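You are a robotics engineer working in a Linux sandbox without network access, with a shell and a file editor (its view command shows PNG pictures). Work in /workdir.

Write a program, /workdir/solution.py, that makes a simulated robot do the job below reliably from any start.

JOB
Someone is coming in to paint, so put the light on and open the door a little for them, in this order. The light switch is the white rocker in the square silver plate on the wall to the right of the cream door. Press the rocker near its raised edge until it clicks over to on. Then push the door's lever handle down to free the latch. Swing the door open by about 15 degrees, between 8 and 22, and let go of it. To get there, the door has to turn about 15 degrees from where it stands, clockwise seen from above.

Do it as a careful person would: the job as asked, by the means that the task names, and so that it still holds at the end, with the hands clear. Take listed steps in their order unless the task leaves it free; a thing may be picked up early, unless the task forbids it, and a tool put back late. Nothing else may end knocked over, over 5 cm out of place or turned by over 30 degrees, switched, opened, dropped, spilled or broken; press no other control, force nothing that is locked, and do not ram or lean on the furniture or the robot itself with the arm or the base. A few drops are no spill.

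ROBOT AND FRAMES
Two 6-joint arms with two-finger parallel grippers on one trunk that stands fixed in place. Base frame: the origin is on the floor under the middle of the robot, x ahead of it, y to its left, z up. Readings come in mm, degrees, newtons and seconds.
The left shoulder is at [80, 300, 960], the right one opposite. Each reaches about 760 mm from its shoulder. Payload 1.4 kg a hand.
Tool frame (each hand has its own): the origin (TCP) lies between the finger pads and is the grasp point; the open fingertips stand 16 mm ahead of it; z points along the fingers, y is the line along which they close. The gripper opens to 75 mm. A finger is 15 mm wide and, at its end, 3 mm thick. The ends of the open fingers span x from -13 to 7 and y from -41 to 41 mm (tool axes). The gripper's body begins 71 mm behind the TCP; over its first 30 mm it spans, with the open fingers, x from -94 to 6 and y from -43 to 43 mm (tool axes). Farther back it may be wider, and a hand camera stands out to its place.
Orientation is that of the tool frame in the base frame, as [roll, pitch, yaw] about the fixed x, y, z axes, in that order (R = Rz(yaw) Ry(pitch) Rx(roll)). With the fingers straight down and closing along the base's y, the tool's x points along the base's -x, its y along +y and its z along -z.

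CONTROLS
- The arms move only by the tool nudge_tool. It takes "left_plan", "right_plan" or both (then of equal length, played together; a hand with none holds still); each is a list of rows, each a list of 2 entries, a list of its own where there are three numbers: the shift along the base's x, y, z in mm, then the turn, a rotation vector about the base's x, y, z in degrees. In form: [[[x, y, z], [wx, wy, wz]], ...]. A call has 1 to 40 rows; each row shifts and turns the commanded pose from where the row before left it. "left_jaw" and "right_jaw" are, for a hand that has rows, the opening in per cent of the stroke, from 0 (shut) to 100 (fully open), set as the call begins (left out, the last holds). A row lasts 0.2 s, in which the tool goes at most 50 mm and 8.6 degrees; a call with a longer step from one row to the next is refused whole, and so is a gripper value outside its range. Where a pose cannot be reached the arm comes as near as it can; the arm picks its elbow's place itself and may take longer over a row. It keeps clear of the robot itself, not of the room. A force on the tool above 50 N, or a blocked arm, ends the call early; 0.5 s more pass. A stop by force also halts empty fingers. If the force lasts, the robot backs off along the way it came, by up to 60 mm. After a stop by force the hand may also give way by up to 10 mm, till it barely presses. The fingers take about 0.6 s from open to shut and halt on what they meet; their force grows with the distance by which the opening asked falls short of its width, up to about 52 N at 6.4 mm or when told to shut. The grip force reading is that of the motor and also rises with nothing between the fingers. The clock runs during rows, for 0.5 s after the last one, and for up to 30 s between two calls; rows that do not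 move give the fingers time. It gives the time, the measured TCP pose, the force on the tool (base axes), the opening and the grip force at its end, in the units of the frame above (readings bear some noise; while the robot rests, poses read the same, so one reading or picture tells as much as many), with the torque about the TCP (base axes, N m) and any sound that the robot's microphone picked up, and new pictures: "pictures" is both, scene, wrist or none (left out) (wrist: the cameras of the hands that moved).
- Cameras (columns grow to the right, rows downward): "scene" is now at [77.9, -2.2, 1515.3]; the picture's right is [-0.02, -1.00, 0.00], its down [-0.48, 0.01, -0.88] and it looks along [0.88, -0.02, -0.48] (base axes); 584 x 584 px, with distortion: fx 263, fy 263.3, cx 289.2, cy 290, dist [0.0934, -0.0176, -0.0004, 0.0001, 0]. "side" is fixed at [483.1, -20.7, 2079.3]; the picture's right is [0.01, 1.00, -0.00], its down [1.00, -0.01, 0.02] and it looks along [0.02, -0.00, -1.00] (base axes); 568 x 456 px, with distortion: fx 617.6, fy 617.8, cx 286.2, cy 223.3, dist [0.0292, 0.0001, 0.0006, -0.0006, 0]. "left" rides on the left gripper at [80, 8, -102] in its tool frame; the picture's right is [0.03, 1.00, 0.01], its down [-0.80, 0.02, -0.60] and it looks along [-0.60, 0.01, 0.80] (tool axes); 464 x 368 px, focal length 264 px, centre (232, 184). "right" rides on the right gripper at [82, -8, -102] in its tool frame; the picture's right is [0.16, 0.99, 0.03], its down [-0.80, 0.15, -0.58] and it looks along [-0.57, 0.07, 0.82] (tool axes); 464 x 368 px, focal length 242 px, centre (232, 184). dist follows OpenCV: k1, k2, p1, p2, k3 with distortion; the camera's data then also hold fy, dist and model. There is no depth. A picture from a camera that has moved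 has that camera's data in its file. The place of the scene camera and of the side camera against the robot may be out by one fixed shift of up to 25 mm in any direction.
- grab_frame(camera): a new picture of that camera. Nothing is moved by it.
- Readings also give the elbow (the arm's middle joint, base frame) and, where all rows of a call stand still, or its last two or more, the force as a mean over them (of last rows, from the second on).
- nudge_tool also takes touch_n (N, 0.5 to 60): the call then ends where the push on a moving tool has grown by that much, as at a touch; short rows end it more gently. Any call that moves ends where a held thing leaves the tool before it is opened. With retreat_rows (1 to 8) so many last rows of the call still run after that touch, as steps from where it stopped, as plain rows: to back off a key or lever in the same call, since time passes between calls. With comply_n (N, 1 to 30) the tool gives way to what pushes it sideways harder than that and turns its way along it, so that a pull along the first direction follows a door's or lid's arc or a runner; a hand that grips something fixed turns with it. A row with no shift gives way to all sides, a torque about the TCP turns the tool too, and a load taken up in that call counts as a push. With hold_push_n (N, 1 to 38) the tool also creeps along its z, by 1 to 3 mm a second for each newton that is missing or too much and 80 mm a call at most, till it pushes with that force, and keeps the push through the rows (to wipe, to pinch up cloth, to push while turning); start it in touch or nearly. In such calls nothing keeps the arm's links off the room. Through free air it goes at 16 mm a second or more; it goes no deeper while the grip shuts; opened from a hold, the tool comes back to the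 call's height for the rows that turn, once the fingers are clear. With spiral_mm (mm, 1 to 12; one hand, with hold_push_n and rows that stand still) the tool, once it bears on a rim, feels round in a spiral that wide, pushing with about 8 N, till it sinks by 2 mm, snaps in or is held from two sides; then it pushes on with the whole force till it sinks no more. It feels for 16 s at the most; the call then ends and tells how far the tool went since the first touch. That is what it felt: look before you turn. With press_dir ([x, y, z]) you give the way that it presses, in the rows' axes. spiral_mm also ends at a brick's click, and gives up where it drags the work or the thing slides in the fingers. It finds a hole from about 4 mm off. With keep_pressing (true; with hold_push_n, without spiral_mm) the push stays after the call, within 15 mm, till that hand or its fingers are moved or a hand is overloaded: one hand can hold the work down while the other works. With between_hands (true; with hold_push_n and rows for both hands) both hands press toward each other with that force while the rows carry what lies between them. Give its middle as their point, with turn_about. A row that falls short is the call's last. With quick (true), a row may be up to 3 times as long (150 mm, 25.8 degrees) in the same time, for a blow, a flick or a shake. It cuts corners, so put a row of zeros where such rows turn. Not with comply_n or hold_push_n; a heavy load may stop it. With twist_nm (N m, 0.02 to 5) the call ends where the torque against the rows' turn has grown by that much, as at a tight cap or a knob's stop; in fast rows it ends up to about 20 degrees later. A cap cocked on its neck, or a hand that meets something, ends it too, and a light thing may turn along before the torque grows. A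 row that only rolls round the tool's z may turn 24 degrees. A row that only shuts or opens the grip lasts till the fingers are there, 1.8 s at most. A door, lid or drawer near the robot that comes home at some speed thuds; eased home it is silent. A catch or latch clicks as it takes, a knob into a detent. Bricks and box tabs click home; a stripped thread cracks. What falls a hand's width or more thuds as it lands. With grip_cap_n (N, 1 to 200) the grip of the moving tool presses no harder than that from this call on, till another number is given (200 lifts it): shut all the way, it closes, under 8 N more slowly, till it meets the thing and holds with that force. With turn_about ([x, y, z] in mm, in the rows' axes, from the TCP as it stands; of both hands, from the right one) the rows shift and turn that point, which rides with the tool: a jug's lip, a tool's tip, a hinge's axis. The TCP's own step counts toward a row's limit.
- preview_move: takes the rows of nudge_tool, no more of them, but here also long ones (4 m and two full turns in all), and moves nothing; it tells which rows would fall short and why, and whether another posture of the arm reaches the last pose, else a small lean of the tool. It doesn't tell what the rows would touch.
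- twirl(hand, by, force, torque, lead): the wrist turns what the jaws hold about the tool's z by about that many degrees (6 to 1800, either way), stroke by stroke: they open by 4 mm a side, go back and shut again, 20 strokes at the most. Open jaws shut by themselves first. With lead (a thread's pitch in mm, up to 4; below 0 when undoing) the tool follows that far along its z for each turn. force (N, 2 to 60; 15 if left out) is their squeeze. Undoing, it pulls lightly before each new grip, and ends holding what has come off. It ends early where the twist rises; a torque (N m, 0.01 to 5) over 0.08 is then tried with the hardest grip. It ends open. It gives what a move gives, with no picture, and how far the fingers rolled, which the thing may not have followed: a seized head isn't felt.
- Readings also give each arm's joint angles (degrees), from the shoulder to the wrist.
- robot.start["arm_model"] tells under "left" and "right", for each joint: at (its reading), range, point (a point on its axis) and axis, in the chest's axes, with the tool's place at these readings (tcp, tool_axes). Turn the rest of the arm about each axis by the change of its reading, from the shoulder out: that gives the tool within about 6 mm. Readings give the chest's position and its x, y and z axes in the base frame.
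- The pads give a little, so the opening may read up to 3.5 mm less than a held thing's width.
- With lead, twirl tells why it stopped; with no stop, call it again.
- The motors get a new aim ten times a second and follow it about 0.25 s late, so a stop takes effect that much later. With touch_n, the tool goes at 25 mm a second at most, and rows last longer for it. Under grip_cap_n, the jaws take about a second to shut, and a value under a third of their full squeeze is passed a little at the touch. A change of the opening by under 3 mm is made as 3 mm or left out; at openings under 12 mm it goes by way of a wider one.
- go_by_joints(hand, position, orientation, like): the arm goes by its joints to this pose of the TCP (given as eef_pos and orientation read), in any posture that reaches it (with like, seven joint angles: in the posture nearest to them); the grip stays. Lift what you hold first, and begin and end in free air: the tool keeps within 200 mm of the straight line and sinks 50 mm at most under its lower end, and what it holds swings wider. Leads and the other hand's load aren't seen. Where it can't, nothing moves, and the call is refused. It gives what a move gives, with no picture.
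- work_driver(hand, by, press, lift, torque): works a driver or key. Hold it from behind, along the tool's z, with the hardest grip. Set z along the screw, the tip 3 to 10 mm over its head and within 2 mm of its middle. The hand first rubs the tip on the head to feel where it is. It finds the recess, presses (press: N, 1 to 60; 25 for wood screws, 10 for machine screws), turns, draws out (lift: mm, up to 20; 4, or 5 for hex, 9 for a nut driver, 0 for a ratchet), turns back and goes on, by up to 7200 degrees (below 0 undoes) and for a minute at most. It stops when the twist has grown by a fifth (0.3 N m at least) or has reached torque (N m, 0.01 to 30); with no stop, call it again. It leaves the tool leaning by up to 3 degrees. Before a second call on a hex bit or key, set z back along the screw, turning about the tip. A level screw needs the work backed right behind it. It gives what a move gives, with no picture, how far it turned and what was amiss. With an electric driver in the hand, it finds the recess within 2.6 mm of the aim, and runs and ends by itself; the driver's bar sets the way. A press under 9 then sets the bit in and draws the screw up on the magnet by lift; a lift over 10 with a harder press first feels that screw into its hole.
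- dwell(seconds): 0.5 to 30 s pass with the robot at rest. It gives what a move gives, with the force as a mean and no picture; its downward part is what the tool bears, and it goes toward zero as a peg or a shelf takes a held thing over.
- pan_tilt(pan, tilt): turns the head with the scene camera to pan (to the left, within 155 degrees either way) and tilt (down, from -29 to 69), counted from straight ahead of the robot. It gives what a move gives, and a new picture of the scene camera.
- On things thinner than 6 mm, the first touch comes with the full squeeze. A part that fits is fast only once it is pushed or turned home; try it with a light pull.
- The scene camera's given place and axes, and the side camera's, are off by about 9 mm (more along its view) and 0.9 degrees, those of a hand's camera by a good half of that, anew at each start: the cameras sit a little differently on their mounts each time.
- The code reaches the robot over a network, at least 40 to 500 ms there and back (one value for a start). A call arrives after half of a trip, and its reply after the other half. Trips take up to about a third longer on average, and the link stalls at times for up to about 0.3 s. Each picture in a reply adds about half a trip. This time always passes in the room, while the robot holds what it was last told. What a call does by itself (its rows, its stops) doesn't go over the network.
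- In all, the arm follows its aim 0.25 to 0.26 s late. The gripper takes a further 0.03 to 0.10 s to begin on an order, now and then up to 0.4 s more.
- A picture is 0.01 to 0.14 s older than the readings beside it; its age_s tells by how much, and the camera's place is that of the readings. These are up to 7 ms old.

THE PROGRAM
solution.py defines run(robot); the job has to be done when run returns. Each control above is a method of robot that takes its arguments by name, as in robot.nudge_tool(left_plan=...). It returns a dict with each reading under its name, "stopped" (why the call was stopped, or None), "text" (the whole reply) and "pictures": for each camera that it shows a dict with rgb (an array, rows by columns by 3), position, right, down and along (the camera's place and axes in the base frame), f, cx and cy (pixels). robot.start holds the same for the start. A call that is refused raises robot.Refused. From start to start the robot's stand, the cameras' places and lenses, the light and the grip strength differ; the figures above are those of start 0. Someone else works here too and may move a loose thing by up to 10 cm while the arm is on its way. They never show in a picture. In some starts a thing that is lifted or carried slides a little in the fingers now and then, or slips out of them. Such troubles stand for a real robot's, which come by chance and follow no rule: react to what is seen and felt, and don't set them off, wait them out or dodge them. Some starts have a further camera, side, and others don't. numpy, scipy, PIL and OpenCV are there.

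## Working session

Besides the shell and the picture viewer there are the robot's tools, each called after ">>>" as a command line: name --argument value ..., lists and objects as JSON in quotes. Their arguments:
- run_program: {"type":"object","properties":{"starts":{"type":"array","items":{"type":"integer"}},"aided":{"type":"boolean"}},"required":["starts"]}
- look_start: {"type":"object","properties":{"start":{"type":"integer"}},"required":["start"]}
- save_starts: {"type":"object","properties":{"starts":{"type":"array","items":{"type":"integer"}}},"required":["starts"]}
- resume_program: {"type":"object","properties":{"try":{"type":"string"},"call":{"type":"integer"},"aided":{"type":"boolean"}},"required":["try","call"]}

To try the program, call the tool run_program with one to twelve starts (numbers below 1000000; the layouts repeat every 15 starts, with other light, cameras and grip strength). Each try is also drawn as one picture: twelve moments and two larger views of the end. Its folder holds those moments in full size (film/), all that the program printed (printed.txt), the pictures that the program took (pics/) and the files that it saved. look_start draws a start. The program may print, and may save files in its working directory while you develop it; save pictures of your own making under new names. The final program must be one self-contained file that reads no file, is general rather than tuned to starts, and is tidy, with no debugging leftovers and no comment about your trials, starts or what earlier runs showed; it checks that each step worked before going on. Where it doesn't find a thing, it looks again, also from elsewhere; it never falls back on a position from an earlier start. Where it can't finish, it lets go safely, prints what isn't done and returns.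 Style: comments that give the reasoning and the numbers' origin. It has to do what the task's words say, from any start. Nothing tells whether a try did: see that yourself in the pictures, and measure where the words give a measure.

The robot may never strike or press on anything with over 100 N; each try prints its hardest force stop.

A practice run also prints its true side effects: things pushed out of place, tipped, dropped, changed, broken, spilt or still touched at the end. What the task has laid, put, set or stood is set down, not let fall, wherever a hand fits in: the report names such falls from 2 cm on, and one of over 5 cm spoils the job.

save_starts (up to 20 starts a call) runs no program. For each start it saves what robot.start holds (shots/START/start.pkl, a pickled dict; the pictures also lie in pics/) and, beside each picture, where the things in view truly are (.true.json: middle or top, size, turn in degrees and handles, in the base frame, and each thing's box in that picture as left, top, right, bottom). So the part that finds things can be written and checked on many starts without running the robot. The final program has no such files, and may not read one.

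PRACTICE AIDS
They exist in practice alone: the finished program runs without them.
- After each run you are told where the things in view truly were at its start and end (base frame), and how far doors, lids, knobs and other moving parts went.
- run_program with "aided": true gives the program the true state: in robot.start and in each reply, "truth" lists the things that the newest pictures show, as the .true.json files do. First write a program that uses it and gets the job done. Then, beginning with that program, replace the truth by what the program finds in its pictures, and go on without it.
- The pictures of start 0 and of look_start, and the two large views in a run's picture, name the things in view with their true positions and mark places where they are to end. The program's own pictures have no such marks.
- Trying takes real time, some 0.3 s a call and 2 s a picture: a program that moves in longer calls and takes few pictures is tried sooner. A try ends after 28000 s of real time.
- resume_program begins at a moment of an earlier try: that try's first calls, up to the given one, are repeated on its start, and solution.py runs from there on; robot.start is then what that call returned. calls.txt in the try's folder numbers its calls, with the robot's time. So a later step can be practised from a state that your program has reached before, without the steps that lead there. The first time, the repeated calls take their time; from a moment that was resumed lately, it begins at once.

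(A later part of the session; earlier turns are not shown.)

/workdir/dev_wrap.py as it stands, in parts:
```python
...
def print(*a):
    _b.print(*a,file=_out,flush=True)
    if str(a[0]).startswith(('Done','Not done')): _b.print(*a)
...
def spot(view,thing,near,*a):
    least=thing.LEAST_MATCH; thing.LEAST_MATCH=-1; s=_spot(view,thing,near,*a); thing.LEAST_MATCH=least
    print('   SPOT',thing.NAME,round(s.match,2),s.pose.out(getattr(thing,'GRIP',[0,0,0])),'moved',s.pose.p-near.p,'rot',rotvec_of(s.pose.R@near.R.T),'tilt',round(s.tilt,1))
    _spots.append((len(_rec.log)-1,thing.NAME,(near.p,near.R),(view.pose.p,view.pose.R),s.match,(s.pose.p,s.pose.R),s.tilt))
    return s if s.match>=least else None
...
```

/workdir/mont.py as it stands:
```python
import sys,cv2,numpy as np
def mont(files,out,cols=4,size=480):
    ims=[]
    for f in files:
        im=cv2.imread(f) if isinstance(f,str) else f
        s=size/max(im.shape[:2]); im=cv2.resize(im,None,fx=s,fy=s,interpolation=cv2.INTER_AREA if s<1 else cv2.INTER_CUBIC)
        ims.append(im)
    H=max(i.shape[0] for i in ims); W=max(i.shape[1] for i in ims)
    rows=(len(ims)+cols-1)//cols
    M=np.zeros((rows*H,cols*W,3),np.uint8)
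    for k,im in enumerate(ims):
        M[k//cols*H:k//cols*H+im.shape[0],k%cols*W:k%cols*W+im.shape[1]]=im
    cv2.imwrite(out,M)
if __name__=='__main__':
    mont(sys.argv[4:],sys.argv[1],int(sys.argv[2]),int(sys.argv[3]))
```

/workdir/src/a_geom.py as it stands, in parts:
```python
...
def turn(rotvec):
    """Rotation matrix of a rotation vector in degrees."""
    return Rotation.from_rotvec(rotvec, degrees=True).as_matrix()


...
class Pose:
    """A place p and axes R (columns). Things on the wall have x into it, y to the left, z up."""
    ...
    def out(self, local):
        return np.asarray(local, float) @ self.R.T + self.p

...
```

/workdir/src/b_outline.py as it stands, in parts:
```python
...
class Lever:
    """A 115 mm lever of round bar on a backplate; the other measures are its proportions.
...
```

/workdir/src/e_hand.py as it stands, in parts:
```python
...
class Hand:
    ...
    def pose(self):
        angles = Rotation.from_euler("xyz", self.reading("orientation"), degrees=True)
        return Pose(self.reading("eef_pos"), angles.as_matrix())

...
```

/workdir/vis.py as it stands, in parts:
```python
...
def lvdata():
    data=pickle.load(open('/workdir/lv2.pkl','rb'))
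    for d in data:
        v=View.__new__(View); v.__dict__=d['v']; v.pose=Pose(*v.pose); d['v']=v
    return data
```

```bash
cd /workdir && cat src/f_job.py; cat dev_wrap.py
```

```text
# ---------------------------------------------------------------- finding things

HEAD_TURNS = ((0, 35), (-15, 30), (15, 40), (0, 22), (0, 50), (-25, 40), (25, 30))      # pan, tilt
SIDESTEPS = ((0, 0, 0), (10, 25, -15), (10, -25, -15), (30, 0, -40))        # mm, tool axes


def head_view(robot, pan, tilt):
    return View(robot.pan_tilt(pan=pan, tilt=tilt)["pictures"]["scene"])


def look_round(robot, find):
    """Turn the head till two of find's sightings agree. The nearer one is the safer to go by."""
    earlier = []
    for pan, tilt in HEAD_TURNS:
        seen = find(head_view(robot, pan, tilt))
        if seen:
            for other in earlier:
                if np.linalg.norm(seen.pose.p - other.pose.p) < 90:     # a tenth of the distance
                    return min(seen, other, key=lambda sighting: sighting.pose.p[0])
            earlier.append(seen)
    return None


def look_closer(hand, thing, near, stand, doubt):
    """Sight the thing with the hand at or beside stand; it has to be within doubt mm of near."""
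    for sidestep in SIDESTEPS:
        hand.travel(Pose(stand.out(sidestep), stand.R))
        seen = spot(hand.look(), thing, near, 200, np.geomspace(0.68, 1.4, 14), (-6, 0, 6), 5)
        if seen and np.linalg.norm(seen.pose.p - near.p) < doubt:
            return seen
    raise NotDone(f"the {hand.name} hand's camera does not find the {thing.NAME}")


def stand_off(pose, gap):
    """Back from pose and a little to the camera's side, which keeps the work in its picture."""
    return Pose(pose.out([0.2 * gap, 0, -gap]), pose.R)


# ---------------------------------------------------------------- the light
#
# The head camera and the arm's readings are each some centimetres out, but a hand's camera is
# fixed to its fingers. So the hand closes in by stages, keeping its attitude, and looks anew at
# each. Every stage is a gap and a doubt, in mm; the doubt shrinks with the distance last seen from.

SWITCH_STAGES = ((170, 150), (75, 60), (30, 25))
LEVER_STAGES = ((160, 150), (100, 70), (70, 35))
MOST_LAG = 14.0     # mm; along the fingers the arm yields about 0.6 mm a newton, so some 25 N


def find_switch(robot):
    def find(view):
        wall = wall_axes(view)
        if wall is None:
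            return None
        # All of a wall that the right arm could work on: 0.5 to 1 m ahead, about switch height.
        near = Pose([700, -150, 1200], wall)
        seen = spot(view, Switch, near, 450, np.geomspace(0.72, 1.45, 13), (0,), 2)
        return seen and seen._replace(pose=Pose(seen.pose.p, near.R))

    seen = look_round(robot, find)
    if seen is None:
        raise NotDone("the head camera does not find the light switch")
    return seen


def pressing_pose(sightings, wall):
    """Shut fingers just touching the rocker 7 mm from its raised edge.

    A flat fingertip would only lay the rocker flat. Leaning by twice the rocker's 7 degrees of
    tilt keeps the corner next to that edge in the lead till it has gone over.
    """
    edge = -1 if np.median([seen.tilt for seen in sightings]) > 0 else 1
    R = wall @ turn([0, 90 + 14 * edge, 0])
    corner = FINGERTIP - [7.5 * edge, 0, 0]
    place = sightings[-1].pose.out([-Switch.PROUD - 2.5, 0, edge * (Switch.HIGH / 2 - 7)])
    return Pose(place - R @ corner, R)


def press(hand, touch):
    """Creep in till the rocker clicks or will not yield. True if it clicked.

    Short steps leave the arm little spring with which to run on when the rocker snaps over.
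    """
    hand.set_jaw(0)
    for depth in (-20, -13, -9, *np.arange(-6, 30, 1.5)):
        if hand.creep(touch, depth) > MOST_LAG or hand.heard("click"):
            break
    return hand.heard("click")


def put_light_on(robot, hand):
    """Returns the switch's pose as the hand has found it, which also tells where the wall is."""
    sightings = [find_switch(robot)]
    wall, clicked = sightings[0].pose.R, False
    unlit = head_view(robot, *HEAD_TURNS[0]).grey.mean()

    def look_from(gap, doubt):
        stand = stand_off(pressing_pose(sightings, wall), gap)
        return look_closer(hand, Switch, Pose(sightings[-1].pose.p, wall), stand, doubt)

    for _ in range(3):
        for stage in SWITCH_STAGES:
            sightings.append(look_from(*stage))
        touch = pressing_pose(sightings, wall)
        clicked = press(hand, touch) or clicked
        hand.travel(stand_off(touch, 40), step=15.0)
        hand.set_jaw(100)
        flipped = look_from(*SWITCH_STAGES[1]).tilt * np.median([s.tilt for s in sightings]) < 0
        hand.travel(stand_off(touch, SWITCH_STAGES[0][0]), hand.home)
        brighter = head_view(robot, *HEAD_TURNS[0]).grey.mean() > 1.08 * unlit
        if brighter or (clicked and flipped):
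            return Pose(sightings[-1].pose.p, wall)
    raise NotDone("the rocker did not click over to on")


# ---------------------------------------------------------------- the door
#
# Door angles are in degrees from shut, clockwise as seen from above, which is toward the robot.

DOOR_GOAL, DOOR_LEEWAY = 15.0, 4.0      # the job allows 7 degrees; the rest is for measuring errors
# From the spindle: a lever points to the hinge, and sits 44 mm from the edge of a 762 mm door.
HINGE = np.array([0.0, 762.0 - 44.0, 0.0])
AJAR = 4.0          # the door's edge has come out by 50 mm, more than it is thick
PUSH_STEP, MOST_PUSH = 2.5, 32.0        # newtons; the stiffest levers take 32
TWIST = 4.5         # degrees by which the hand's roll leads the lever: 0.8 N m from the wrist
NARROW = 62         # per cent open: 15 mm to spare on either side of the bar, yet clear of the door


class LostHold(Exception):
    """The hand has not got the lever, or not well enough; a new grip may do better."""


def gripping_pose(lever):
    """Fingers above and below the bar, with the TCP 7 mm past it for a safe hold.

    The camera is on the hinge's side, where it sees the whole lever. The steeper the fingers, the
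    less a downward push loads the soft wrist; the arm's reach allows about 35 degrees.
    """
    R = lever.R @ turn([0, 90 + 35, 0]) @ turn([0, 0, 90])
    return Pose(lever.out(Lever.GRIP) + 7 * R[:, 2], R)


def find_lever(robot, hand, switch):
    """The door lies in the switch's wall, to its left; the arm is first taken out of the view."""
    near = Pose(switch.out([0, 400, -150]), switch.R)

    def find(view):
        # The lever is too small in this picture to tell its distance: the wall gives that.
        seen = spot(view, Lever, near, 400, np.geomspace(0.88, 1.14, 7), (0,), 2)
        if seen is None:
            return None
        eye, bar = switch.into([view.pose.p, seen.pose.out(Lever.KINK)])
        bar = eye + (bar - eye) * (Lever.KINK[0] - eye[0]) / (bar[0] - eye[0])
        return seen._replace(pose=Pose(switch.out(bar - Lever.KINK), switch.R))

    for aside in ([0, 100, 130], [0, 200, 0]):
        hand.travel(Pose(hand.home.p + aside, gripping_pose(near).R))
        seen = look_round(robot, find)
        if seen:
            return seen.pose
    raise NotDone("the head camera does not find the door's lever")


class Door:
    """The door as one hand sees and feels it."""

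    def __init__(self, hand, lever):
        self.hand = hand
        self.shut_lever = lever     # the lever's pose with the door shut
        self.grip = None            # the hand's pose on that lever, while it holds it
        self.angle = 0.0
        self.down = 0.0             # degrees by which the lever is pressed
        self.pulled = False

    def swung(self, pose, by):
        return pose.swung(self.shut_lever.out(HINGE), -UP * by)

    def swing_between(self, a, b):
        a, b = (complex(*(point - self.shut_lever.out(HINGE))[:2]) for point in (a, b))
        return np.angle(a / b, deg=True)

    @property
    def lever(self):
        return self.swung(self.shut_lever, self.angle)

    def look(self, gap, doubt):
        """Place the lever anew. Once the door has been pulled, that also measures its angle."""
        stand = stand_off(gripping_pose(self.lever), gap)
        bar = look_closer(self.hand, Lever, self.lever, stand, doubt).pose.out(Lever.GRIP)
        if self.pulled:
            self.angle = self.swing_between(self.shut_lever.out(Lever.GRIP), bar)
        self.shut_lever = self.shut_lever.shifted(bar - self.lever.out(Lever.GRIP))

    def feel(self):
        """The hand's travel tells the door's angle, and its roll the lever's."""
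        if not 0.7 * Lever.RADIUS < self.hand.reading("grip_width") < 4 * Lever.RADIUS:
            raise LostHold("the lever is not between the fingers")
        pose = self.hand.pose
        self.angle = self.swing_between(self.grip.p, pose.p)
        self.down = -self.swung(self.grip, self.angle).way_to(pose)[3:] @ self.lever.R[:, 0]

    def take_lever(self):
        self.hand.set_jaw(100)
        for stage in LEVER_STAGES:
            self.look(*stage)
        self.hand.set_jaw(NARROW)
        for depth in (-50, -32, -16, 0):
            if self.hand.creep(gripping_pose(self.lever), depth) > MOST_LAG:
                raise LostHold("the fingers met something on their way round the lever")
        self.hand.set_jaw(0)
        self.grip = self.swung(self.hand.pose, -self.angle)
        self.feel()

    def lead(self, *aims, step):
        if not self.hand.move(*aims, step=step, rest=2):
            raise LostHold(self.hand.hindrance)
        self.feel()

    def bear(self, push, twist, angle):
        """Push along the lever's arc and lead it by twist degrees; draw the door to that angle.

        Going from where the hand is lets the lever itself guide it round the spindle. The round
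        bar does not guide its pitch, so that is kept as it was at the grip.
        """
        lever = self.swung(self.shut_lever, angle)
        spindle = -lever.R[:, 0]
        pressed = turn(spindle * self.down)
        pose = Pose(self.swung(self.hand.pose, angle - self.angle).p,
                    pressed @ self.swung(self.grip, angle).R)
        self.lead(self.hand.pushing(pose.swung(lever.p, spindle * twist), pressed @ -UP * push),
                  step=8.0)

    def press_lever(self):
        """Push harder step by step till the lever is down. Returns the push that it takes."""
        push, angle, stalled = 0.0, self.angle, False
        while self.down < 37 and not stalled and push < MOST_PUSH:      # a lever goes some 40 degrees
            push, before = push + PUSH_STEP, self.down
            self.bear(push, TWIST, angle)
            stalled = self.down > 28 and self.down - before < 1.5
        if self.down < 20:
            raise LostHold("the lever does not go down")
        return push

    def unlatch(self):
        """Lever down, door just out of its frame, lever gently up again."""
        push = self.press_lever()
        self.pulled, angle = True, self.angle
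        while self.angle < AJAR:
            lag = angle - self.angle        # a degree is 11 mm at the lever, or a pull of some 15 N
            if lag > 1.5:
                raise LostHold("the door does not come with the lever down")
            if lag > 0.7:
                push = min(push + PUSH_STEP, MOST_PUSH)
            angle += 0.6
            self.bear(push, TWIST / 2, angle)
        while push > PUSH_STEP and self.down > 2 * TWIST:
            push -= PUSH_STEP
            self.bear(push, -TWIST, AJAR + 1)
        self.lead(self.swung(self.grip, AJAR + 1), step=1.5)

    def swing(self):
        """Along the door's arc, slowly enough that it does not run on, then make up for the lag."""
        aim = DOOR_GOAL
        self.lead(*(self.swung(self.grip, a) for a in np.linspace(self.angle, aim, 5)), step=7.0)
        for _ in range(2):
            if abs(DOOR_GOAL - self.angle) > 1:
                aim += np.sign(DOOR_GOAL - self.angle)
                self.lead(self.swung(self.grip, aim), step=4.0)

    def let_go(self):
        """The lever is brought back to rest first, so that neither it nor the hand springs."""
        if self.grip is not None:
            self.hand.move(self.swung(self.grip, self.angle), step=5.0)
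        self.grip = None
        self.hand.set_jaw(NARROW)
        self.hand.back_off(80)

    def open(self):
        trouble = "it does not stay where it is put"
        for _ in range(4):
            try:
                self.take_lever()
                if self.angle < AJAR:
                    self.unlatch()
                self.swing()
            except LostHold as why:
                trouble = why
            finally:
                self.let_go()
            self.hand.set_jaw(100)
            self.look(*LEVER_STAGES[1])
            if abs(self.angle - DOOR_GOAL) < DOOR_LEEWAY:
                self.hand.back_off(50)
                return self.angle
        raise NotDone(f"it stands at {self.angle:.0f} degrees; {trouble}")


# ---------------------------------------------------------------- the job

def run(robot):
    right, left = Hand(robot, "right"), Hand(robot, "left")
    try:
        switch = put_light_on(robot, right)
    except (NotDone, robot.Refused) as why:
        print(f"Not done: the light is not on, and so the door was left shut ({why}).")
        right.move(right.home, step=15.0)
        return
    try:
        angle = Door(left, find_lever(robot, left, switch)).open()
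    except (NotDone, robot.Refused) as why:
        print(f"Not done: the light is on, but the door was not seen to be open as asked ({why}).")
        return
    print(f"Done: the light is on and the door stands open by {angle:.0f} degrees.")


import pickle as _pickle, traceback as _tb
np.set_printoptions(precision=1,suppress=True,linewidth=220)
import builtins as _b
_out=open('detail.txt','w')
def print(*a):
    _b.print(*a,file=_out,flush=True)
    if str(a[0]).startswith(('Done','Not done')): _b.print(*a)
class _Rec:
    def __init__(s,robot): s._r=robot; s.start=robot.start; s.Refused=robot.Refused; s.log=[('start',{},robot.start)]
    def __getattr__(s,k):
        f=getattr(s._r,k)
        def g(**kw):
            r=f(**kw); tag='/'.join(x.name for x in _tb.extract_stack()[:-1] if x.name not in('run','_run','move') and (x.name in globals() or hasattr(Hand,x.name) or hasattr(Door,x.name)))
            s.log.append((tag+':'+k,dict(kw),r))
            if k=='nudge_tool':
                h='left' if 'left_plan' in kw else 'right'
                extra={k:v for k,v in r.items() if k not in s.start and k!='truth' and 'mean force' not in k and 'joints allow' not in k}
                print(len(s.log)-1,tag[-34:],r['clock'],np.array(r[h+'_eef_pos']),'F',np.array(r.get(h+'_mean force',r[h+'_force'])),'w',r[h+'_grip_width'],[t['now'] for t in r.get('truth',[])],r['stopped'] or '',extra or '')
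            return r
        return g
_spot=spot
def spot(view,thing,near,*a):
    least=thing.LEAST_MATCH; thing.LEAST_MATCH=-1; s=_spot(view,thing,near,*a); thing.LEAST_MATCH=least
    print('   SPOT',thing.NAME,round(s.match,2),s.pose.out(getattr(thing,'GRIP',[0,0,0])),'moved',s.pose.p-near.p,'rot',rotvec_of(s.pose.R@near.R.T),'tilt',round(s.tilt,1))
    _spots.append((len(_rec.log)-1,thing.NAME,(near.p,near.R),(view.pose.p,view.pose.R),s.match,(s.pose.p,s.pose.R),s.tilt))
    return s if s.match>=least else None
_feel=Door.feel
def _f(s,*a):
    _feel(s,*a); h=s.hand; roll=-rotvec_of(h.pose.R@s.swung(s.grip,s.angle).R.T)@s.lever.R[:,0]
    print('   FEEL down %.1f door %.1f roll %.1f pitch %.0f lag %.0f'%(s.down,s.angle,roll,np.degrees(-np.arcsin(h.pose.R[2,2])),np.linalg.norm(h.pose.way_to(h.aim)[3:])))
    if _tb.extract_stack()[-2].name=='take_lever': h.robot.grab_frame(camera='left')
Door.feel=_f
_hv=head_view
def head_view(*a):
    v=_hv(*a); print('   HEAD',a[1:],round(float(v.grey.mean()),1)); return v
_run=run; _spots=[]
def run(robot):
    global _rec
    _rec=_Rec(robot)
    try: _run(_rec)
    finally:
        _pickle.dump(_rec.log,open('log.pkl','wb')); _pickle.dump(_spots,open('spots.pkl','wb'))
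```

```bash
cd /workdir && cat vis.py mkdata.py t10.py t11.py collect.py ed.py show.sh spots.py; ls runs; nproc
```

```text
import glob,pickle,json,time
for f in sorted(glob.glob('/workdir/src/[a-e]_*.py')): exec(open(f).read())
from mont import mont
np.set_printoptions(precision=1,suppress=True,linewidth=200)
def crop(view,uvs,size=300,margin=1.5,gain=1.3):
    uv=np.vstack(uvs); c=(uv.max(0)+uv.min(0))/2; h=max(np.ptp(uv,axis=0).max()*margin/2,10); s=size/2/h
    M=np.array([[s,0,size/2-s*c[0]],[0,s,size/2-s*c[1]]])
    im=cv2.warpAffine(view.rgb[...,::-1].copy(),M,(size,size),flags=cv2.INTER_CUBIC); im=cv2.convertScaleAbs(im,alpha=gain)
    for u,col in zip(uvs,[(0,0,255),(0,255,0),(255,0,0)]):
        for p in u: cv2.circle(im,tuple(np.round(M@np.r_[p,1]).astype(int)),1,col,-1)
    return im
def label(im,t): cv2.putText(im,str(t),(3,14),0,.45,(0,255,255),1); return im
def handview(r,name,errs):
    h=Hand.__new__(Hand); h.name=name; h.reply=r; h.camera_errors=errs; h.move=lambda **k:None
    return h.look()
def drawfit(v,thing,s,size=300):
    at=v.project(s.pose.out(thing.outline(s.pose.into(v.pose.p),s.tilt)[:,0]))
    c=sample(v.clear,[at],cv2.BORDER_CONSTANT)[0]>.5
    return crop(v,[at[c],at[~c]],size,1.3)
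def lvdata():
    data=pickle.load(open('/workdir/lv2.pkl','rb'))
    for d in data:
        v=View.__new__(View); v.__dict__=d['v']; v.pose=Pose(*v.pose); d['v']=v
    return data
from vis import *
import os
data=[]
for run in sorted(glob.glob('runs/00[5-8]_start*'))+sorted(glob.glob('runs/0[1-9]?_start*'))+sorted(glob.glob('runs/009_start*')):
    if not os.path.exists(run+'/log.pkl'): continue
    log=pickle.load(open(run+'/log.pkl','rb'))
    if 'truth' not in log[0][2]: continue
    errs=[]; handview(log[0][2],'left',errs)
    for i,(t,k,r) in enumerate(log[1:],1):
        if 'left' in r.get('pictures',{}) and 'look' in t:
            L=[x for x in r['truth'] if x['name']=='door lever'][0]; n=-unit(L['axis']); W=np.c_[n,np.cross(UP,n),UP]
            v=handview(r,'left',errs)
            data.append(dict(name=run[7:].replace('_start','s'),i=i,v=dict(v.__dict__,pose=(v.pose.p,v.pose.R)),piv=np.array(L['pivot']),W=W,tcp=r['left_eef_pos']))
pickle.dump(data,open('lv2.pkl','wb')); print(len(data))
from vis import *
from multiprocessing import Pool
cv2.setNumThreads(1)
data=[d for d in lvdata() if d['name'][0]=='8']; Lever.LEAST_MATCH=0
def f(k):
    d=data[k]; s=spot(d['v'],Lever,Pose(d['piv'],d['W']),200,np.geomspace(.68,1.4,14),[-6,0,6],5)
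    return label(drawfit(d['v'],Lever,s,190),f"{d['name']} {s.match:.2f}"),(d['name'],round(s.match,2),(s.pose.out(Lever.GRIP)-d['piv'])@d['W']-Lever.GRIP)
with Pool(2) as p: res=p.map(f,range(len(data)))
for k in range(0,len(res),5): print(res[k][1][0],*[r[1][2].round() for r in res[k:k+5]])
mont([r[0] for r in res],'pics/a.png',10,190)
from vis import *
data=lvdata(); Lever.LEAST_MATCH=0
pick=[[d for d in data if d['name']==n][k] for n,k in (('8s19',0),('8s19',1),('8s19',4),('7s0',0),('7s0',1),('8s10',1))]
ims=[]
for d in pick:
    s=spot(d['v'],Lever,Pose(d['piv'],d['W']),200,np.geomspace(.68,1.4,14),[-6,0,6],5)
    ims.append(label(drawfit(d['v'],Lever,s,600),f"{d['name']} {s.match:.2f}"))
mont(ims,'pics/a.png',3,600)

def _run(robot):
    right, left = Hand(robot, "right"), Hand(robot, "left")
    switch = put_light_on(robot, right)
    lever = find_lever(robot, left, switch)
    piv=np.array([t for t in robot.start['truth'] if t['name']=='door lever'][0]['pivot'])
    print('Done lever err',lever.p-piv)
    rng=np.random.default_rng(int(piv.sum()))
    g=gripping_pose(Pose(piv,lever.R))
    for gap,dy in ((170,0),(140,45),(140,-45),(115,0),(85,0)):
        s=stand_off(g,gap); left.travel(Pose(s.out([rng.uniform(-15,15),dy+rng.uniform(-8,8),0]),s.R)); left.look()
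def sub(f,a,b):
    s=open(f).read(); assert s.count(a)==1,(f,a,s.count(a)); open(f,'w').write(s.replace(a,b))
def cut(f,a,b,new):
    s=open(f).read(); i=s.index(a); j=s.index(b,i) if b else len(s); open(f,'w').write(s[:i]+new+s[j:])
#!/bin/bash
for s in "$@"; do echo; echo == $s; sed -e "s/put_light_on\///; s/^\([0-9]*\) open\//\1 /; s/'stops so far': //" /workdir/runs/$s/detail.txt | awk '/find_lever/{p=1} p' | grep -v "look_closer\|HEAD" | awk '/FEEL/{printf " <dn %s door %s roll %s p %s lag %s>",$3,$5,$7,$9,$11; next}{printf "\n%s",$0}' | cut -c1-260; done
from vis import *
import sys
ims=[]
for run in sys.argv[2:]:
    log=pickle.load(open(f'runs/{run}/log.pkl','rb')); sp=pickle.load(open(f'runs/{run}/spots.pkl','rb'))
    for i,name,near,vp,match,pose,tilt in sp:
        if sys.argv[1] not in name: continue
        cam,pic=list(log[i][2]['pictures'].items())[0]
        v=View(pic); v.pose=Pose(*vp)
        ims.append(label(drawfit(v,Lever if 'lever' in name else Switch,Sighting(match,Pose(*pose),tilt),250),f'{run[9:]} {cam} {match:.2f}'))
    for t,k,r in log:
        if 'grab_frame' in t and sys.argv[1]=='lever':
            im=np.zeros((464,464,3),np.uint8); im[:368]=np.array(r['pictures']['left']['rgb'])[...,::-1]; ims.append(cv2.resize(im[40:340,80:380],(250,250)))
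mont(ims,'pics/a.png',6,250)
002_start0
003_start0
004_start1
004_start10
004_start3
004_start5
004_start6
004_start8
005_start1
005_start5
005_start6
006_start5
006_start6
007_start0
007_start1
007_start5
007_start6
007_start8
007_start9
008_start10
008_start11
008_start12
008_start13
008_start14
008_start16
008_start19
008_start2
008_start3
008_start4
008_start7
008_start8
2
```

```bash
cd /workdir && time python3 t10.py; ./show.sh 007_start9 | head -70
```

```text
8s10 [-0. -4.  4.] [  3. -11.  -3.] [  3. -11.   3.] [ 11. -12.  -5.] [ 10. -16.  -5.]
8s11 [ 4. -8. 18.] [-2. -1. 19.] [  8. -14.  20.] [ 25. -19.   2.] [ 157. -131.  -92.]
8s12 [  6. -11. -29.] [  4.  -7. -29.] [  8. -12. -24.] [ 23. -16. -37.] [ -6.  -0. -10.]
8s13 [ 5. -7.  1.] [ 3. -3. -3.] [ 21. -18.  -2.] [-16.   6.  18.] [ 4. -9. -1.]
8s14 [  9.  -8. -12.] [  5.  -9. -15.] [ 49. -26. -28.] [-12.   6.   4.] [ 6. -9. -7.]
8s16 [ 10.  -6. -17.] [  9.  -3. -22.] [  5.  -9. -10.] [ 5. -5. -9.] [ 41. -23. -36.]
8s19 [  8. -11. -16.] [  6.  -7. -18.] [ 0. -6. -7.] [  9.  -8. -15.] [ 12. -14. -14.]
8s2 [ 23. -13. -10.] [ 1. -7.  0.] [ 8. -5.  5.] [ 14. -13.  -7.] [ 64. -50. -44.]
8s3 [  4. -12.  -9.] [  3. -12. -12.] [ 23. -14. -16.] [ 11. -14. -16.] [  7.  -8. -12.]
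8s4 [  9. -11. -18.] [  2.  -5. -14.] [ 2. -9. -9.] [  8.  -8. -16.] [ 26. -21. -26.]
8s7 [  9.  -9. -12.] [  6. -10. -16.] [ 4. -1. -4.] [  8.  -9. -10.] [-3. -0. -1.]
8s8 [ 3. -2.  6.] [-1. -5.  5.] [ 89. -39. -38.] [ 27. -19. -18.] [ 0. -6.  1.]

== 007_start9

25 find_lever/travel 59.0 [ 396.6  398.  1015. ] F [ 3.2 -0.3  1.5] w 75.0 [7.0, -0.0, 0.0]  
   SPOT door lever 0.51 [ 612.6  293.6 1011.1] moved [  0.2  20.2 -19.7] rot [ 0.  -0.6  3. ] tilt 0.0
   SPOT door lever 0.55 [ 612.   290.7 1019. ] moved [  0.6  18.  -13. ] rot [ 0.8 -0.5  3.7] tilt 0.0
28 take_lever/set_jaw 67.5 [ 396.7  398.  1015. ] F [ 2.8 -0.4  1.8] w 75.0 [7.0, -0.0, 0.0]  
   SPOT door lever 0.54 [ 615.1  298.6 1004. ] moved [ 4.2  8.  -2.4] rot [-2.2 -0.2  3. ] tilt 0.0
   SPOT door lever 0.51 [645.6 286.6 983.5] moved [ 31.1 -11.4 -15.3] rot [-4.1  1.6  0.3] tilt 0.0
   SPOT door lever 0.45 [659.  267.8 972.1] moved [ 10.  -20.3  -4.6] rot [-5.4  2.2 -2.2] tilt 0.0
35 take_lever/set_jaw 84.4 [ 594.   298.6 1019.9] F [-4.8  1.5 -0.9] w 46.9 [7.0, -0.0, 0.0]  
36 take_lever/creep 87.7 [623.4 267.9 997.1] F [-6.6  2.1 -0.7] w 46.9 [7.0, -0.0, 0.0]  
37 take_lever/creep 89.8 [635.  266.4 988.6] F [-12.4   2.4  -0.9] w 46.8 [7.0, -0.0, -0.0]  
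38 take_lever/creep 91.8 [636.2 267.3 988.1] F [-22.8   0.5   3.1] w 46.4 [7.0, -0.0, -0.0]  
39 let_go/set_jaw 93.7 [636.2 267.3 988.1] F [-20.5   0.2   3.5] w 46.6 [7.0, -0.0, -0.0]  
40 let_go/back_off 96.6 [ 595.4  256.9 1023.3] F [ 4.4  0.1 -1.2] w 46.9 [7.0, -0.0, -0.0]  
41 set_jaw 98.8 [ 595.   257.  1022.8] F [ 4.7 -0.5  0.7] w 75.0 [7.0, -0.0, -0.0]  
   SPOT door lever 0.44 [ 612.8  299.7 1006.2] moved [-41.5  34.9  37.8] rot [-2.  -0.6  2.9] tilt 0.0
44 take_lever/set_jaw 105.0 [ 580.7  279.5 1024.8] F [ 4.5 -1.6  0.9] w 75.0 [7.0, -0.0, -0.0]  
   SPOT door lever 0.52 [ 614.7  301.1 1005. ] moved [7.  4.6 2.1] rot [-1.8 -0.3  3.2] tilt 0.0
   SPOT door lever 0.46 [ 623.6  296.5 1001. ] moved [11.4 -2.9 -0.2] rot [-2.4 -0.   1.5] tilt 0.0
   SPOT door lever 0.51 [638.  283.  987.9] moved [ 15.7 -12.6  -8.2] rot [-3.7  1.2  0.7] tilt 0.0
51 take_lever/set_jaw 121.2 [ 571.5  308.7 1040.7] F [-4.6  0.3 -1.1] w 46.9 [7.0, -0.0, -0.0]  
52 take_lever/creep 124.2 [ 604.6  282.2 1016.8] F [-5.3  1.7 -0.7] w 46.9 [7.0, -0.0, -0.0]  
53 take_lever/creep 126.3 [ 617.9  281.3 1004.5] F [-6.   0.9 -0.7] w 46.9 [7.0, -0.0, -0.0]  
54 take_lever/creep 128.2 [630.4 280.2 995.6] F [-6.5  0.8 -0.8] w 46.9 [7.0, -0.0, -0.0]  
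55 take_lever/creep 130.2 [634.5 281.5 991. ] F [-17.6  -0.1   1.3] w 46.6 [7.0, -0.0, -0.0]  
56 take_lever/set_jaw 132.5 [640.1 282.9 990.8] F [-8.  -0.5  1.8] w 11.7 [7.0, -0.0, -0.0]   <dn 0.0 door -0.0 roll 0.0 p 34 lag 1>
58 unlatch/press_lever/bear/lead 135.4 [640.4 281.2 986.6] F [ 5.3 -3.1  5.6] w 11.2 [7.0, 3.0, 0.0]   <dn 4.1 door -0.0 roll 4.1 p 34 lag 5>
59 unlatch/press_lever/bear/lead 137.6 [640.  279.1 980.2] F [ 1.7 -1.8  6.8] w 11.2 [7.0, 6.9, -0.0]   <dn 8.2 door 0.0 roll 8.2 p 34 lag 9>
60 unlatch/press_lever/bear/lead 140.0 [640.4 275.  973.7] F [ 2.4 -0.6 10. ] w 11.1 [7.0, 11.6, -0.0]   <dn 13.1 door -0.0 roll 13.1 p 34 lag 13>
61 unlatch/press_lever/bear/lead 142.3 [639.7 267.9 965.4] F [ 3.8  0.  11.9] w 11.1 [7.0, 17.7, 0.0]   <dn 19.2 door 0.1 roll 19.2 p 33 lag 17>
62 unlatch/press_lever/bear/lead 144.6 [638.5 262.1 957.8] F [ 0.6  3.8 12.8] w 11.1 [7.0, 23.2, 0.1]   <dn 24.8 door 0.2 roll 24.8 p 32 lag 21>
63 unlatch/press_lever/bear/lead 146.8 [637.9 254.6 950.5] F [-1.2  5.9 14.6] w 11.1 [7.0, 29.6, 0.1]   <dn 31.3 door 0.2 roll 31.3 p 30 lag 25>
64 unlatch/press_lever/bear/lead 148.9 [638.9 245.7 943.5] F [ 0.6  9.4 16.4] w 11.1 [7.0, 36.8, 0.1]   <dn 38.6 door 0.2 roll 38.6 p 28 lag 28>
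65 unlatch/bear/lead 150.9 [630.  240.6 941.8] F [ 0.1 10.4 16.1] w 11.1 [7.0, 40.0, 0.9]   <dn 42.0 door 0.9 roll 42.0 p 26 lag 28>
66 unlatch/bear/lead 152.7 [625.  240.1 942.5] F [ 2.2 10.5 16.6] w 11.1 [7.0, 40.0, 1.4]   <dn 42.5 door 1.4 roll 42.5 p 25 lag 29>
67 unlatch/bear/lead 154.2 [619.5 239.7 942.8] F [ 3.  10.3 15.7] w 11.1 [7.0, 40.0, 1.8]   <dn 42.7 door 1.8 roll 42.7 p 25 lag 29>
68 unlatch/bear/lead 155.8 [611.4 239.9 943. ] F [ 1.6  9.9 15.7] w 11.1 [7.0, 40.0, 2.5]   <dn 42.8 door 2.5 roll 42.8 p 25 lag 29>
69 unlatch/bear/lead 157.4 [606.  239.6 942.9] F [ 2.8  9.9 14.9] w 11.1 [7.0, 40.0, 3.0]   <dn 42.8 door 3.0 roll 42.8 p 25 lag 29>
70 unlatch/bear/lead 159.0 [599.3 239.7 942.8] F [ 3.1  9.9 15.1] w 11.1 [7.0, 40.0, 3.5]   <dn 42.8 door 3.6 roll 42.8 p 25 lag 29>
71 unlatch/bear/lead 160.6 [591.6 239.9 943.1] F [ 2.  10.4 14.9] w 11.1 [7.0, 40.0, 4.2]   <dn 42.8 door 4.2 roll 42.8 p 24 lag 29>
72 unlatch/bear/lead 162.8 [586.4 242.4 945.5] F [ 3.7 10.8  7.8] w 11.1 [7.0, 37.9, 4.6]   <dn 40.4 door 4.7 roll 40.4 p 26 lag 24>
73 unlatch/bear/lead 164.7 [585.4 245.9 947.8] F [3.1 9.6 7.1] w 11.1 [7.0, 35.7, 4.7]   <dn 38.2 door 4.8 roll 38.2 p 26 lag 20>
74 unlatch/bear/lead 166.7 [586.6 249.4 951.3] F [0.7 7.8 5.4] w 11.1 [7.0, 32.9, 4.7]   <dn 35.5 door 4.7 roll 35.5 p 27 lag 17>
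75 unlatch/bear/lead 168.9 [586.9 253.1 954.9] F [0.4 6.  4.6] w 11.1 [7.0, 29.7, 4.7]   <dn 32.3 door 4.7 roll 32.3 p 28 lag 13>
76 unlatch/bear/lead 171.0 [586.5 257.5 958.9] F [0.8 3.6 3.9] w 11.1 [7.0, 26.4, 4.8]   <dn 29.0 door 4.8 roll 29.0 p 29 lag 9>
77 unlatch/bear/lead 173.2 [586.7 261.8 963.3] F [0.2 2.4 1.7] w 11.1 [7.0, 22.4, 4.8]   <dn 24.9 door 4.8 roll 24.9 p 30 lag 5>
78 unlatch/lead 182.3 [587.3 280.7 991.2] F [ 0.5 -1.9  1.4] w 11.1 [7.0, -0.0, 4.8]  
79 unlatch/lead 183.4 [587.3 280.7 991.2] F [-1.  -1.6  0.6] w 11.1 [7.0, -0.0, 4.8]   <dn 2.1 door 4.8 roll 2.1 p 33 lag 2>
80 swing/lead 188.1 [480.7 291.  990. ] F [ 1.2 -7.9  2.5] w 11.1 [7.0, -0.0, 14.3]   <dn 2.4 door 14.6 roll 2.4 p 34 lag 2>
81 let_go 189.6 [480.8 291.  989.9] F [-3.5 -7.4  2.3] w 11.1 [7.0, -0.0, 14.3]  
82 let_go/set_jaw 192.4 [476.  290.3 983.4] F [-1.  -0.6  0.3] w 46.9 [7.0, -0.0, 14.0]  
83 let_go/back_off 195.4 [ 423.5  312.  1041.3] F [ 2.3 -1.2  1. ] w 46.9 [7.0, -0.0, 14.0]  
84 set_jaw 197.6 [ 423.8  312.7 1041.7] F [ 2.7 -1.1  1.5] w 75.0 [7.0, -0.0, 14.0]  
   SPOT door lever 0.54 [ 459.9  314.2 1006.5] moved [-14.3  15.7  21.5] rot [-1.6  0.1  3.7] tilt 0.0
87 back_off 204.2 [ 366.8  340.  1064.5] F [-0.1 -1.4 -2.8] w 75.0 [7.0, -0.0, 14.0]  
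Done: the light is on and the door stands open by 17 degrees.
real	0m46.205s
user	1m23.139s
sys	0m3.400s
```

View /workdir/pics/a.png

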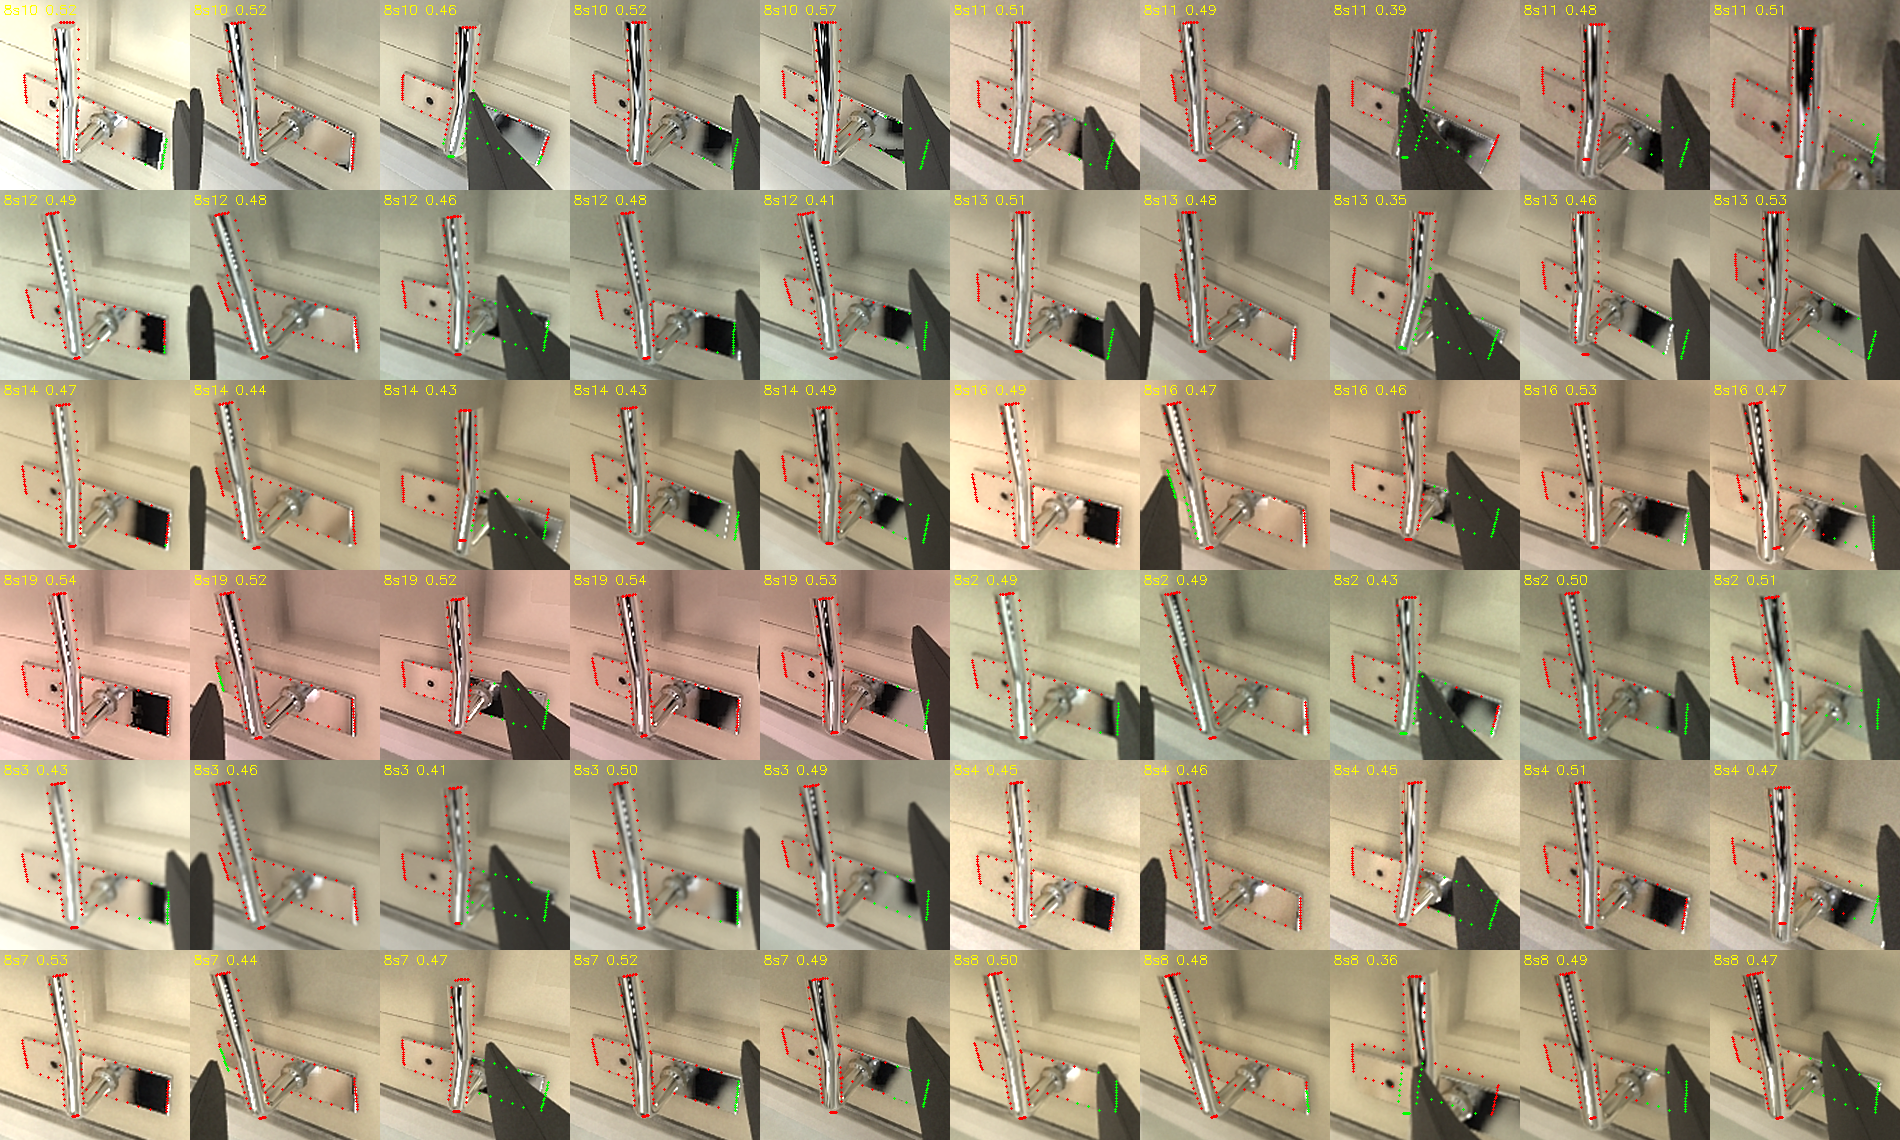

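```bash
cd /workdir && cat > t12.py <<'E'
from vis import *
from multiprocessing import Pool
cv2.setNumThreads(1)
data=[d for d in lvdata() if d['name'][0] in '78']; Lever.LEAST_MATCH=0
def f(k):
    d=data[k]; out=[]
    R=d['W']@turn([0,125,0])@turn([0,0,90]); T=Pose(d['piv'],d['W']).out(Lever.GRIP); e=d['v'].pose.p
    for sc in (np.geomspace(.68,1.4,14),(0.94,0.98,1.02,1.06)):
        s=spot(d['v'],Lever,Pose(d['piv'],d['W']),200,sc,[-6,0,6],5)
        b=s.pose.out(Lever.GRIP); q=e+(b-e)*((T-e)@R[:,2])/((b-e)@R[:,2])
        out.append(np.r_[((q-T)@R)[:2],(b-T)@R[:,2]].round())
    return d['name'],round((T-d['tcp'])@R[:,2]),out
with Pool(2) as p: res=p.map(f,range(len(data)))
last=None
for n,g,o in res:
    if n!=last: print(); print(n,end=' '); last=n
    print(f'| g{g}',*[' '.join('%d'%x for x in a)+';' for a in o],end='')
E
time python3 t12.py
```

```text
7s0 | g142 3 -28 35; 3 -28 35;| g63 6 -21 28; 6 -21 28;| g34 8 -21 90; 6 -18 34;| g52 5 -19 28; 5 -19 28;
7s1 | g185 0 -8 18; 0 -8 18;| g76 -2 -3 26; -2 -3 26;| g39 -3 -1 12; -4 -1 12;| g76 -1 -4 8; -1 -4 8;
7s5 | g188 -2 -10 1; -2 -10 12;| g97 -2 -8 10; -2 -8 10;| g53 -2 -8 10; -2 -8 10;| g82 1 -9 12; 1 -9 12;
7s6 | g148 9 -15 25; 9 -15 25;| g68 8 -12 26; 8 -12 25;| g79 11 -14 19; 10 -14 19;| g48 5 -11 23; 5 -11 23;| g68 8 -14 20; 8 -14 20;
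7s8 | g120 -4 4 5; -4 4 6;| g9 -10 -6 0; -7 -6 7;| g19 -5 -8 15; -7 -8 6;| g27 -2 -1 45; -6 1 1;
7s9 | g149 0 -6 3; 0 -6 8;| g87 2 -5 14; 3 -5 14;| g19 0 -7 58; -3 -5 7;| g34 1 -6 5; 1 -6 5;| g151 3 -6 7; 3 -6 7;| g89 5 -5 51; 3 -4 16;| g48 -2 -5 8; -2 -6 8;| g59 1 -7 3; 1 -7 4;
8s10 | g165 -5 3 -2; -5 2 2;| g134 -8 0 4; -8 0 4;| g125 -11 4 0; -11 5 1;| g114 -6 2 12; -6 2 12;| g78 -9 2 11; -9 2 11;
8s11 | g166 -11 18 -7; -11 18 -7;| g134 -7 13 -13; -6 13 7;| g127 -16 22 -5; -16 22 -5;| g115 -8 15 20; -9 15 19;| g77 -10 10 181; -18 13 -5;
8s12 | g166 -2 -17 22; -2 -17 22;| g134 3 -15 20; 3 -15 20;| g127 -2 -15 20; -2 -15 20;| g110 2 -13 40; 2 -13 40;| g78 0 -12 1; 2 -11 30;
8s13 | g164 -6 4 4; -6 4 4;| g136 -1 0 5; -1 0 5;| g125 -9 7 19; -9 7 17;| g115 -6 5 -23; -2 3 34;| g79 -7 2 4; -6 2 4;
8s14 | g163 -1 -4 15; -1 -4 14;| g134 -2 -6 13; -2 -6 13;| g129 -1 -5 56; -2 -1 15;| g114 -1 -4 -12; -1 -4 -12;| g76 -4 -3 9; -4 -3 9;
8s16 | g166 1 -7 18; 1 -7 19;| g134 6 -8 19; 6 -8 20;| g129 -4 -6 10; -4 -6 10;| g110 -1 -4 9; -1 -4 9;| g79 3 -3 55; 1 -3 14;
8s19 | g166 -4 -7 16; -4 -7 16;| g137 0 -8 16; 0 -8 15;| g129 -5 -6 4; -5 -6 -1;| g114 -1 -6 16; -1 -6 16;| g80 -3 -5 18; -3 -5 18;
8s2 | g164 -1 6 24; -2 6 24;| g135 -6 1 1; -7 1 0;| g129 -4 8 4; -4 8 4;| g114 -6 3 15; -6 3 16;| g79 -3 2 78; -6 2 1;
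8s3 | g165 -8 -4 9; -8 -4 9;| g134 -7 -6 10; -7 -6 10;| g126 -1 -4 28; -1 -4 28;| g114 -5 -5 18; -5 -5 15;| g76 -1 -5 12; -1 -5 12;
8s4 | g165 -4 -8 18; -4 -8 18;| g135 0 -8 10; 0 -8 10;| g127 -6 -7 7; -6 -7 7;| g114 -1 -7 16; -1 -7 16;| g78 -1 -5 36; -2 -6 18;
8s7 | g167 -2 -4 14; -2 -4 15;| g132 -3 -6 14; -2 -6 24;| g129 1 -2 5; -3 -5 10;| g111 -3 -3 13; -3 -3 13;| g79 -1 -3 -2; -1 -3 -2;
8s8 | g163 -2 6 -1; -2 6 -1;| g133 -7 3 -4; -7 3 3;| g128 4 4 95; -1 6 -5;| g111 -4 3 32; -5 3 5;| g78 -6 1 0; -6 1 0;
real	2m7.728s
user	3m51.668s
sys	0m5.525s
```

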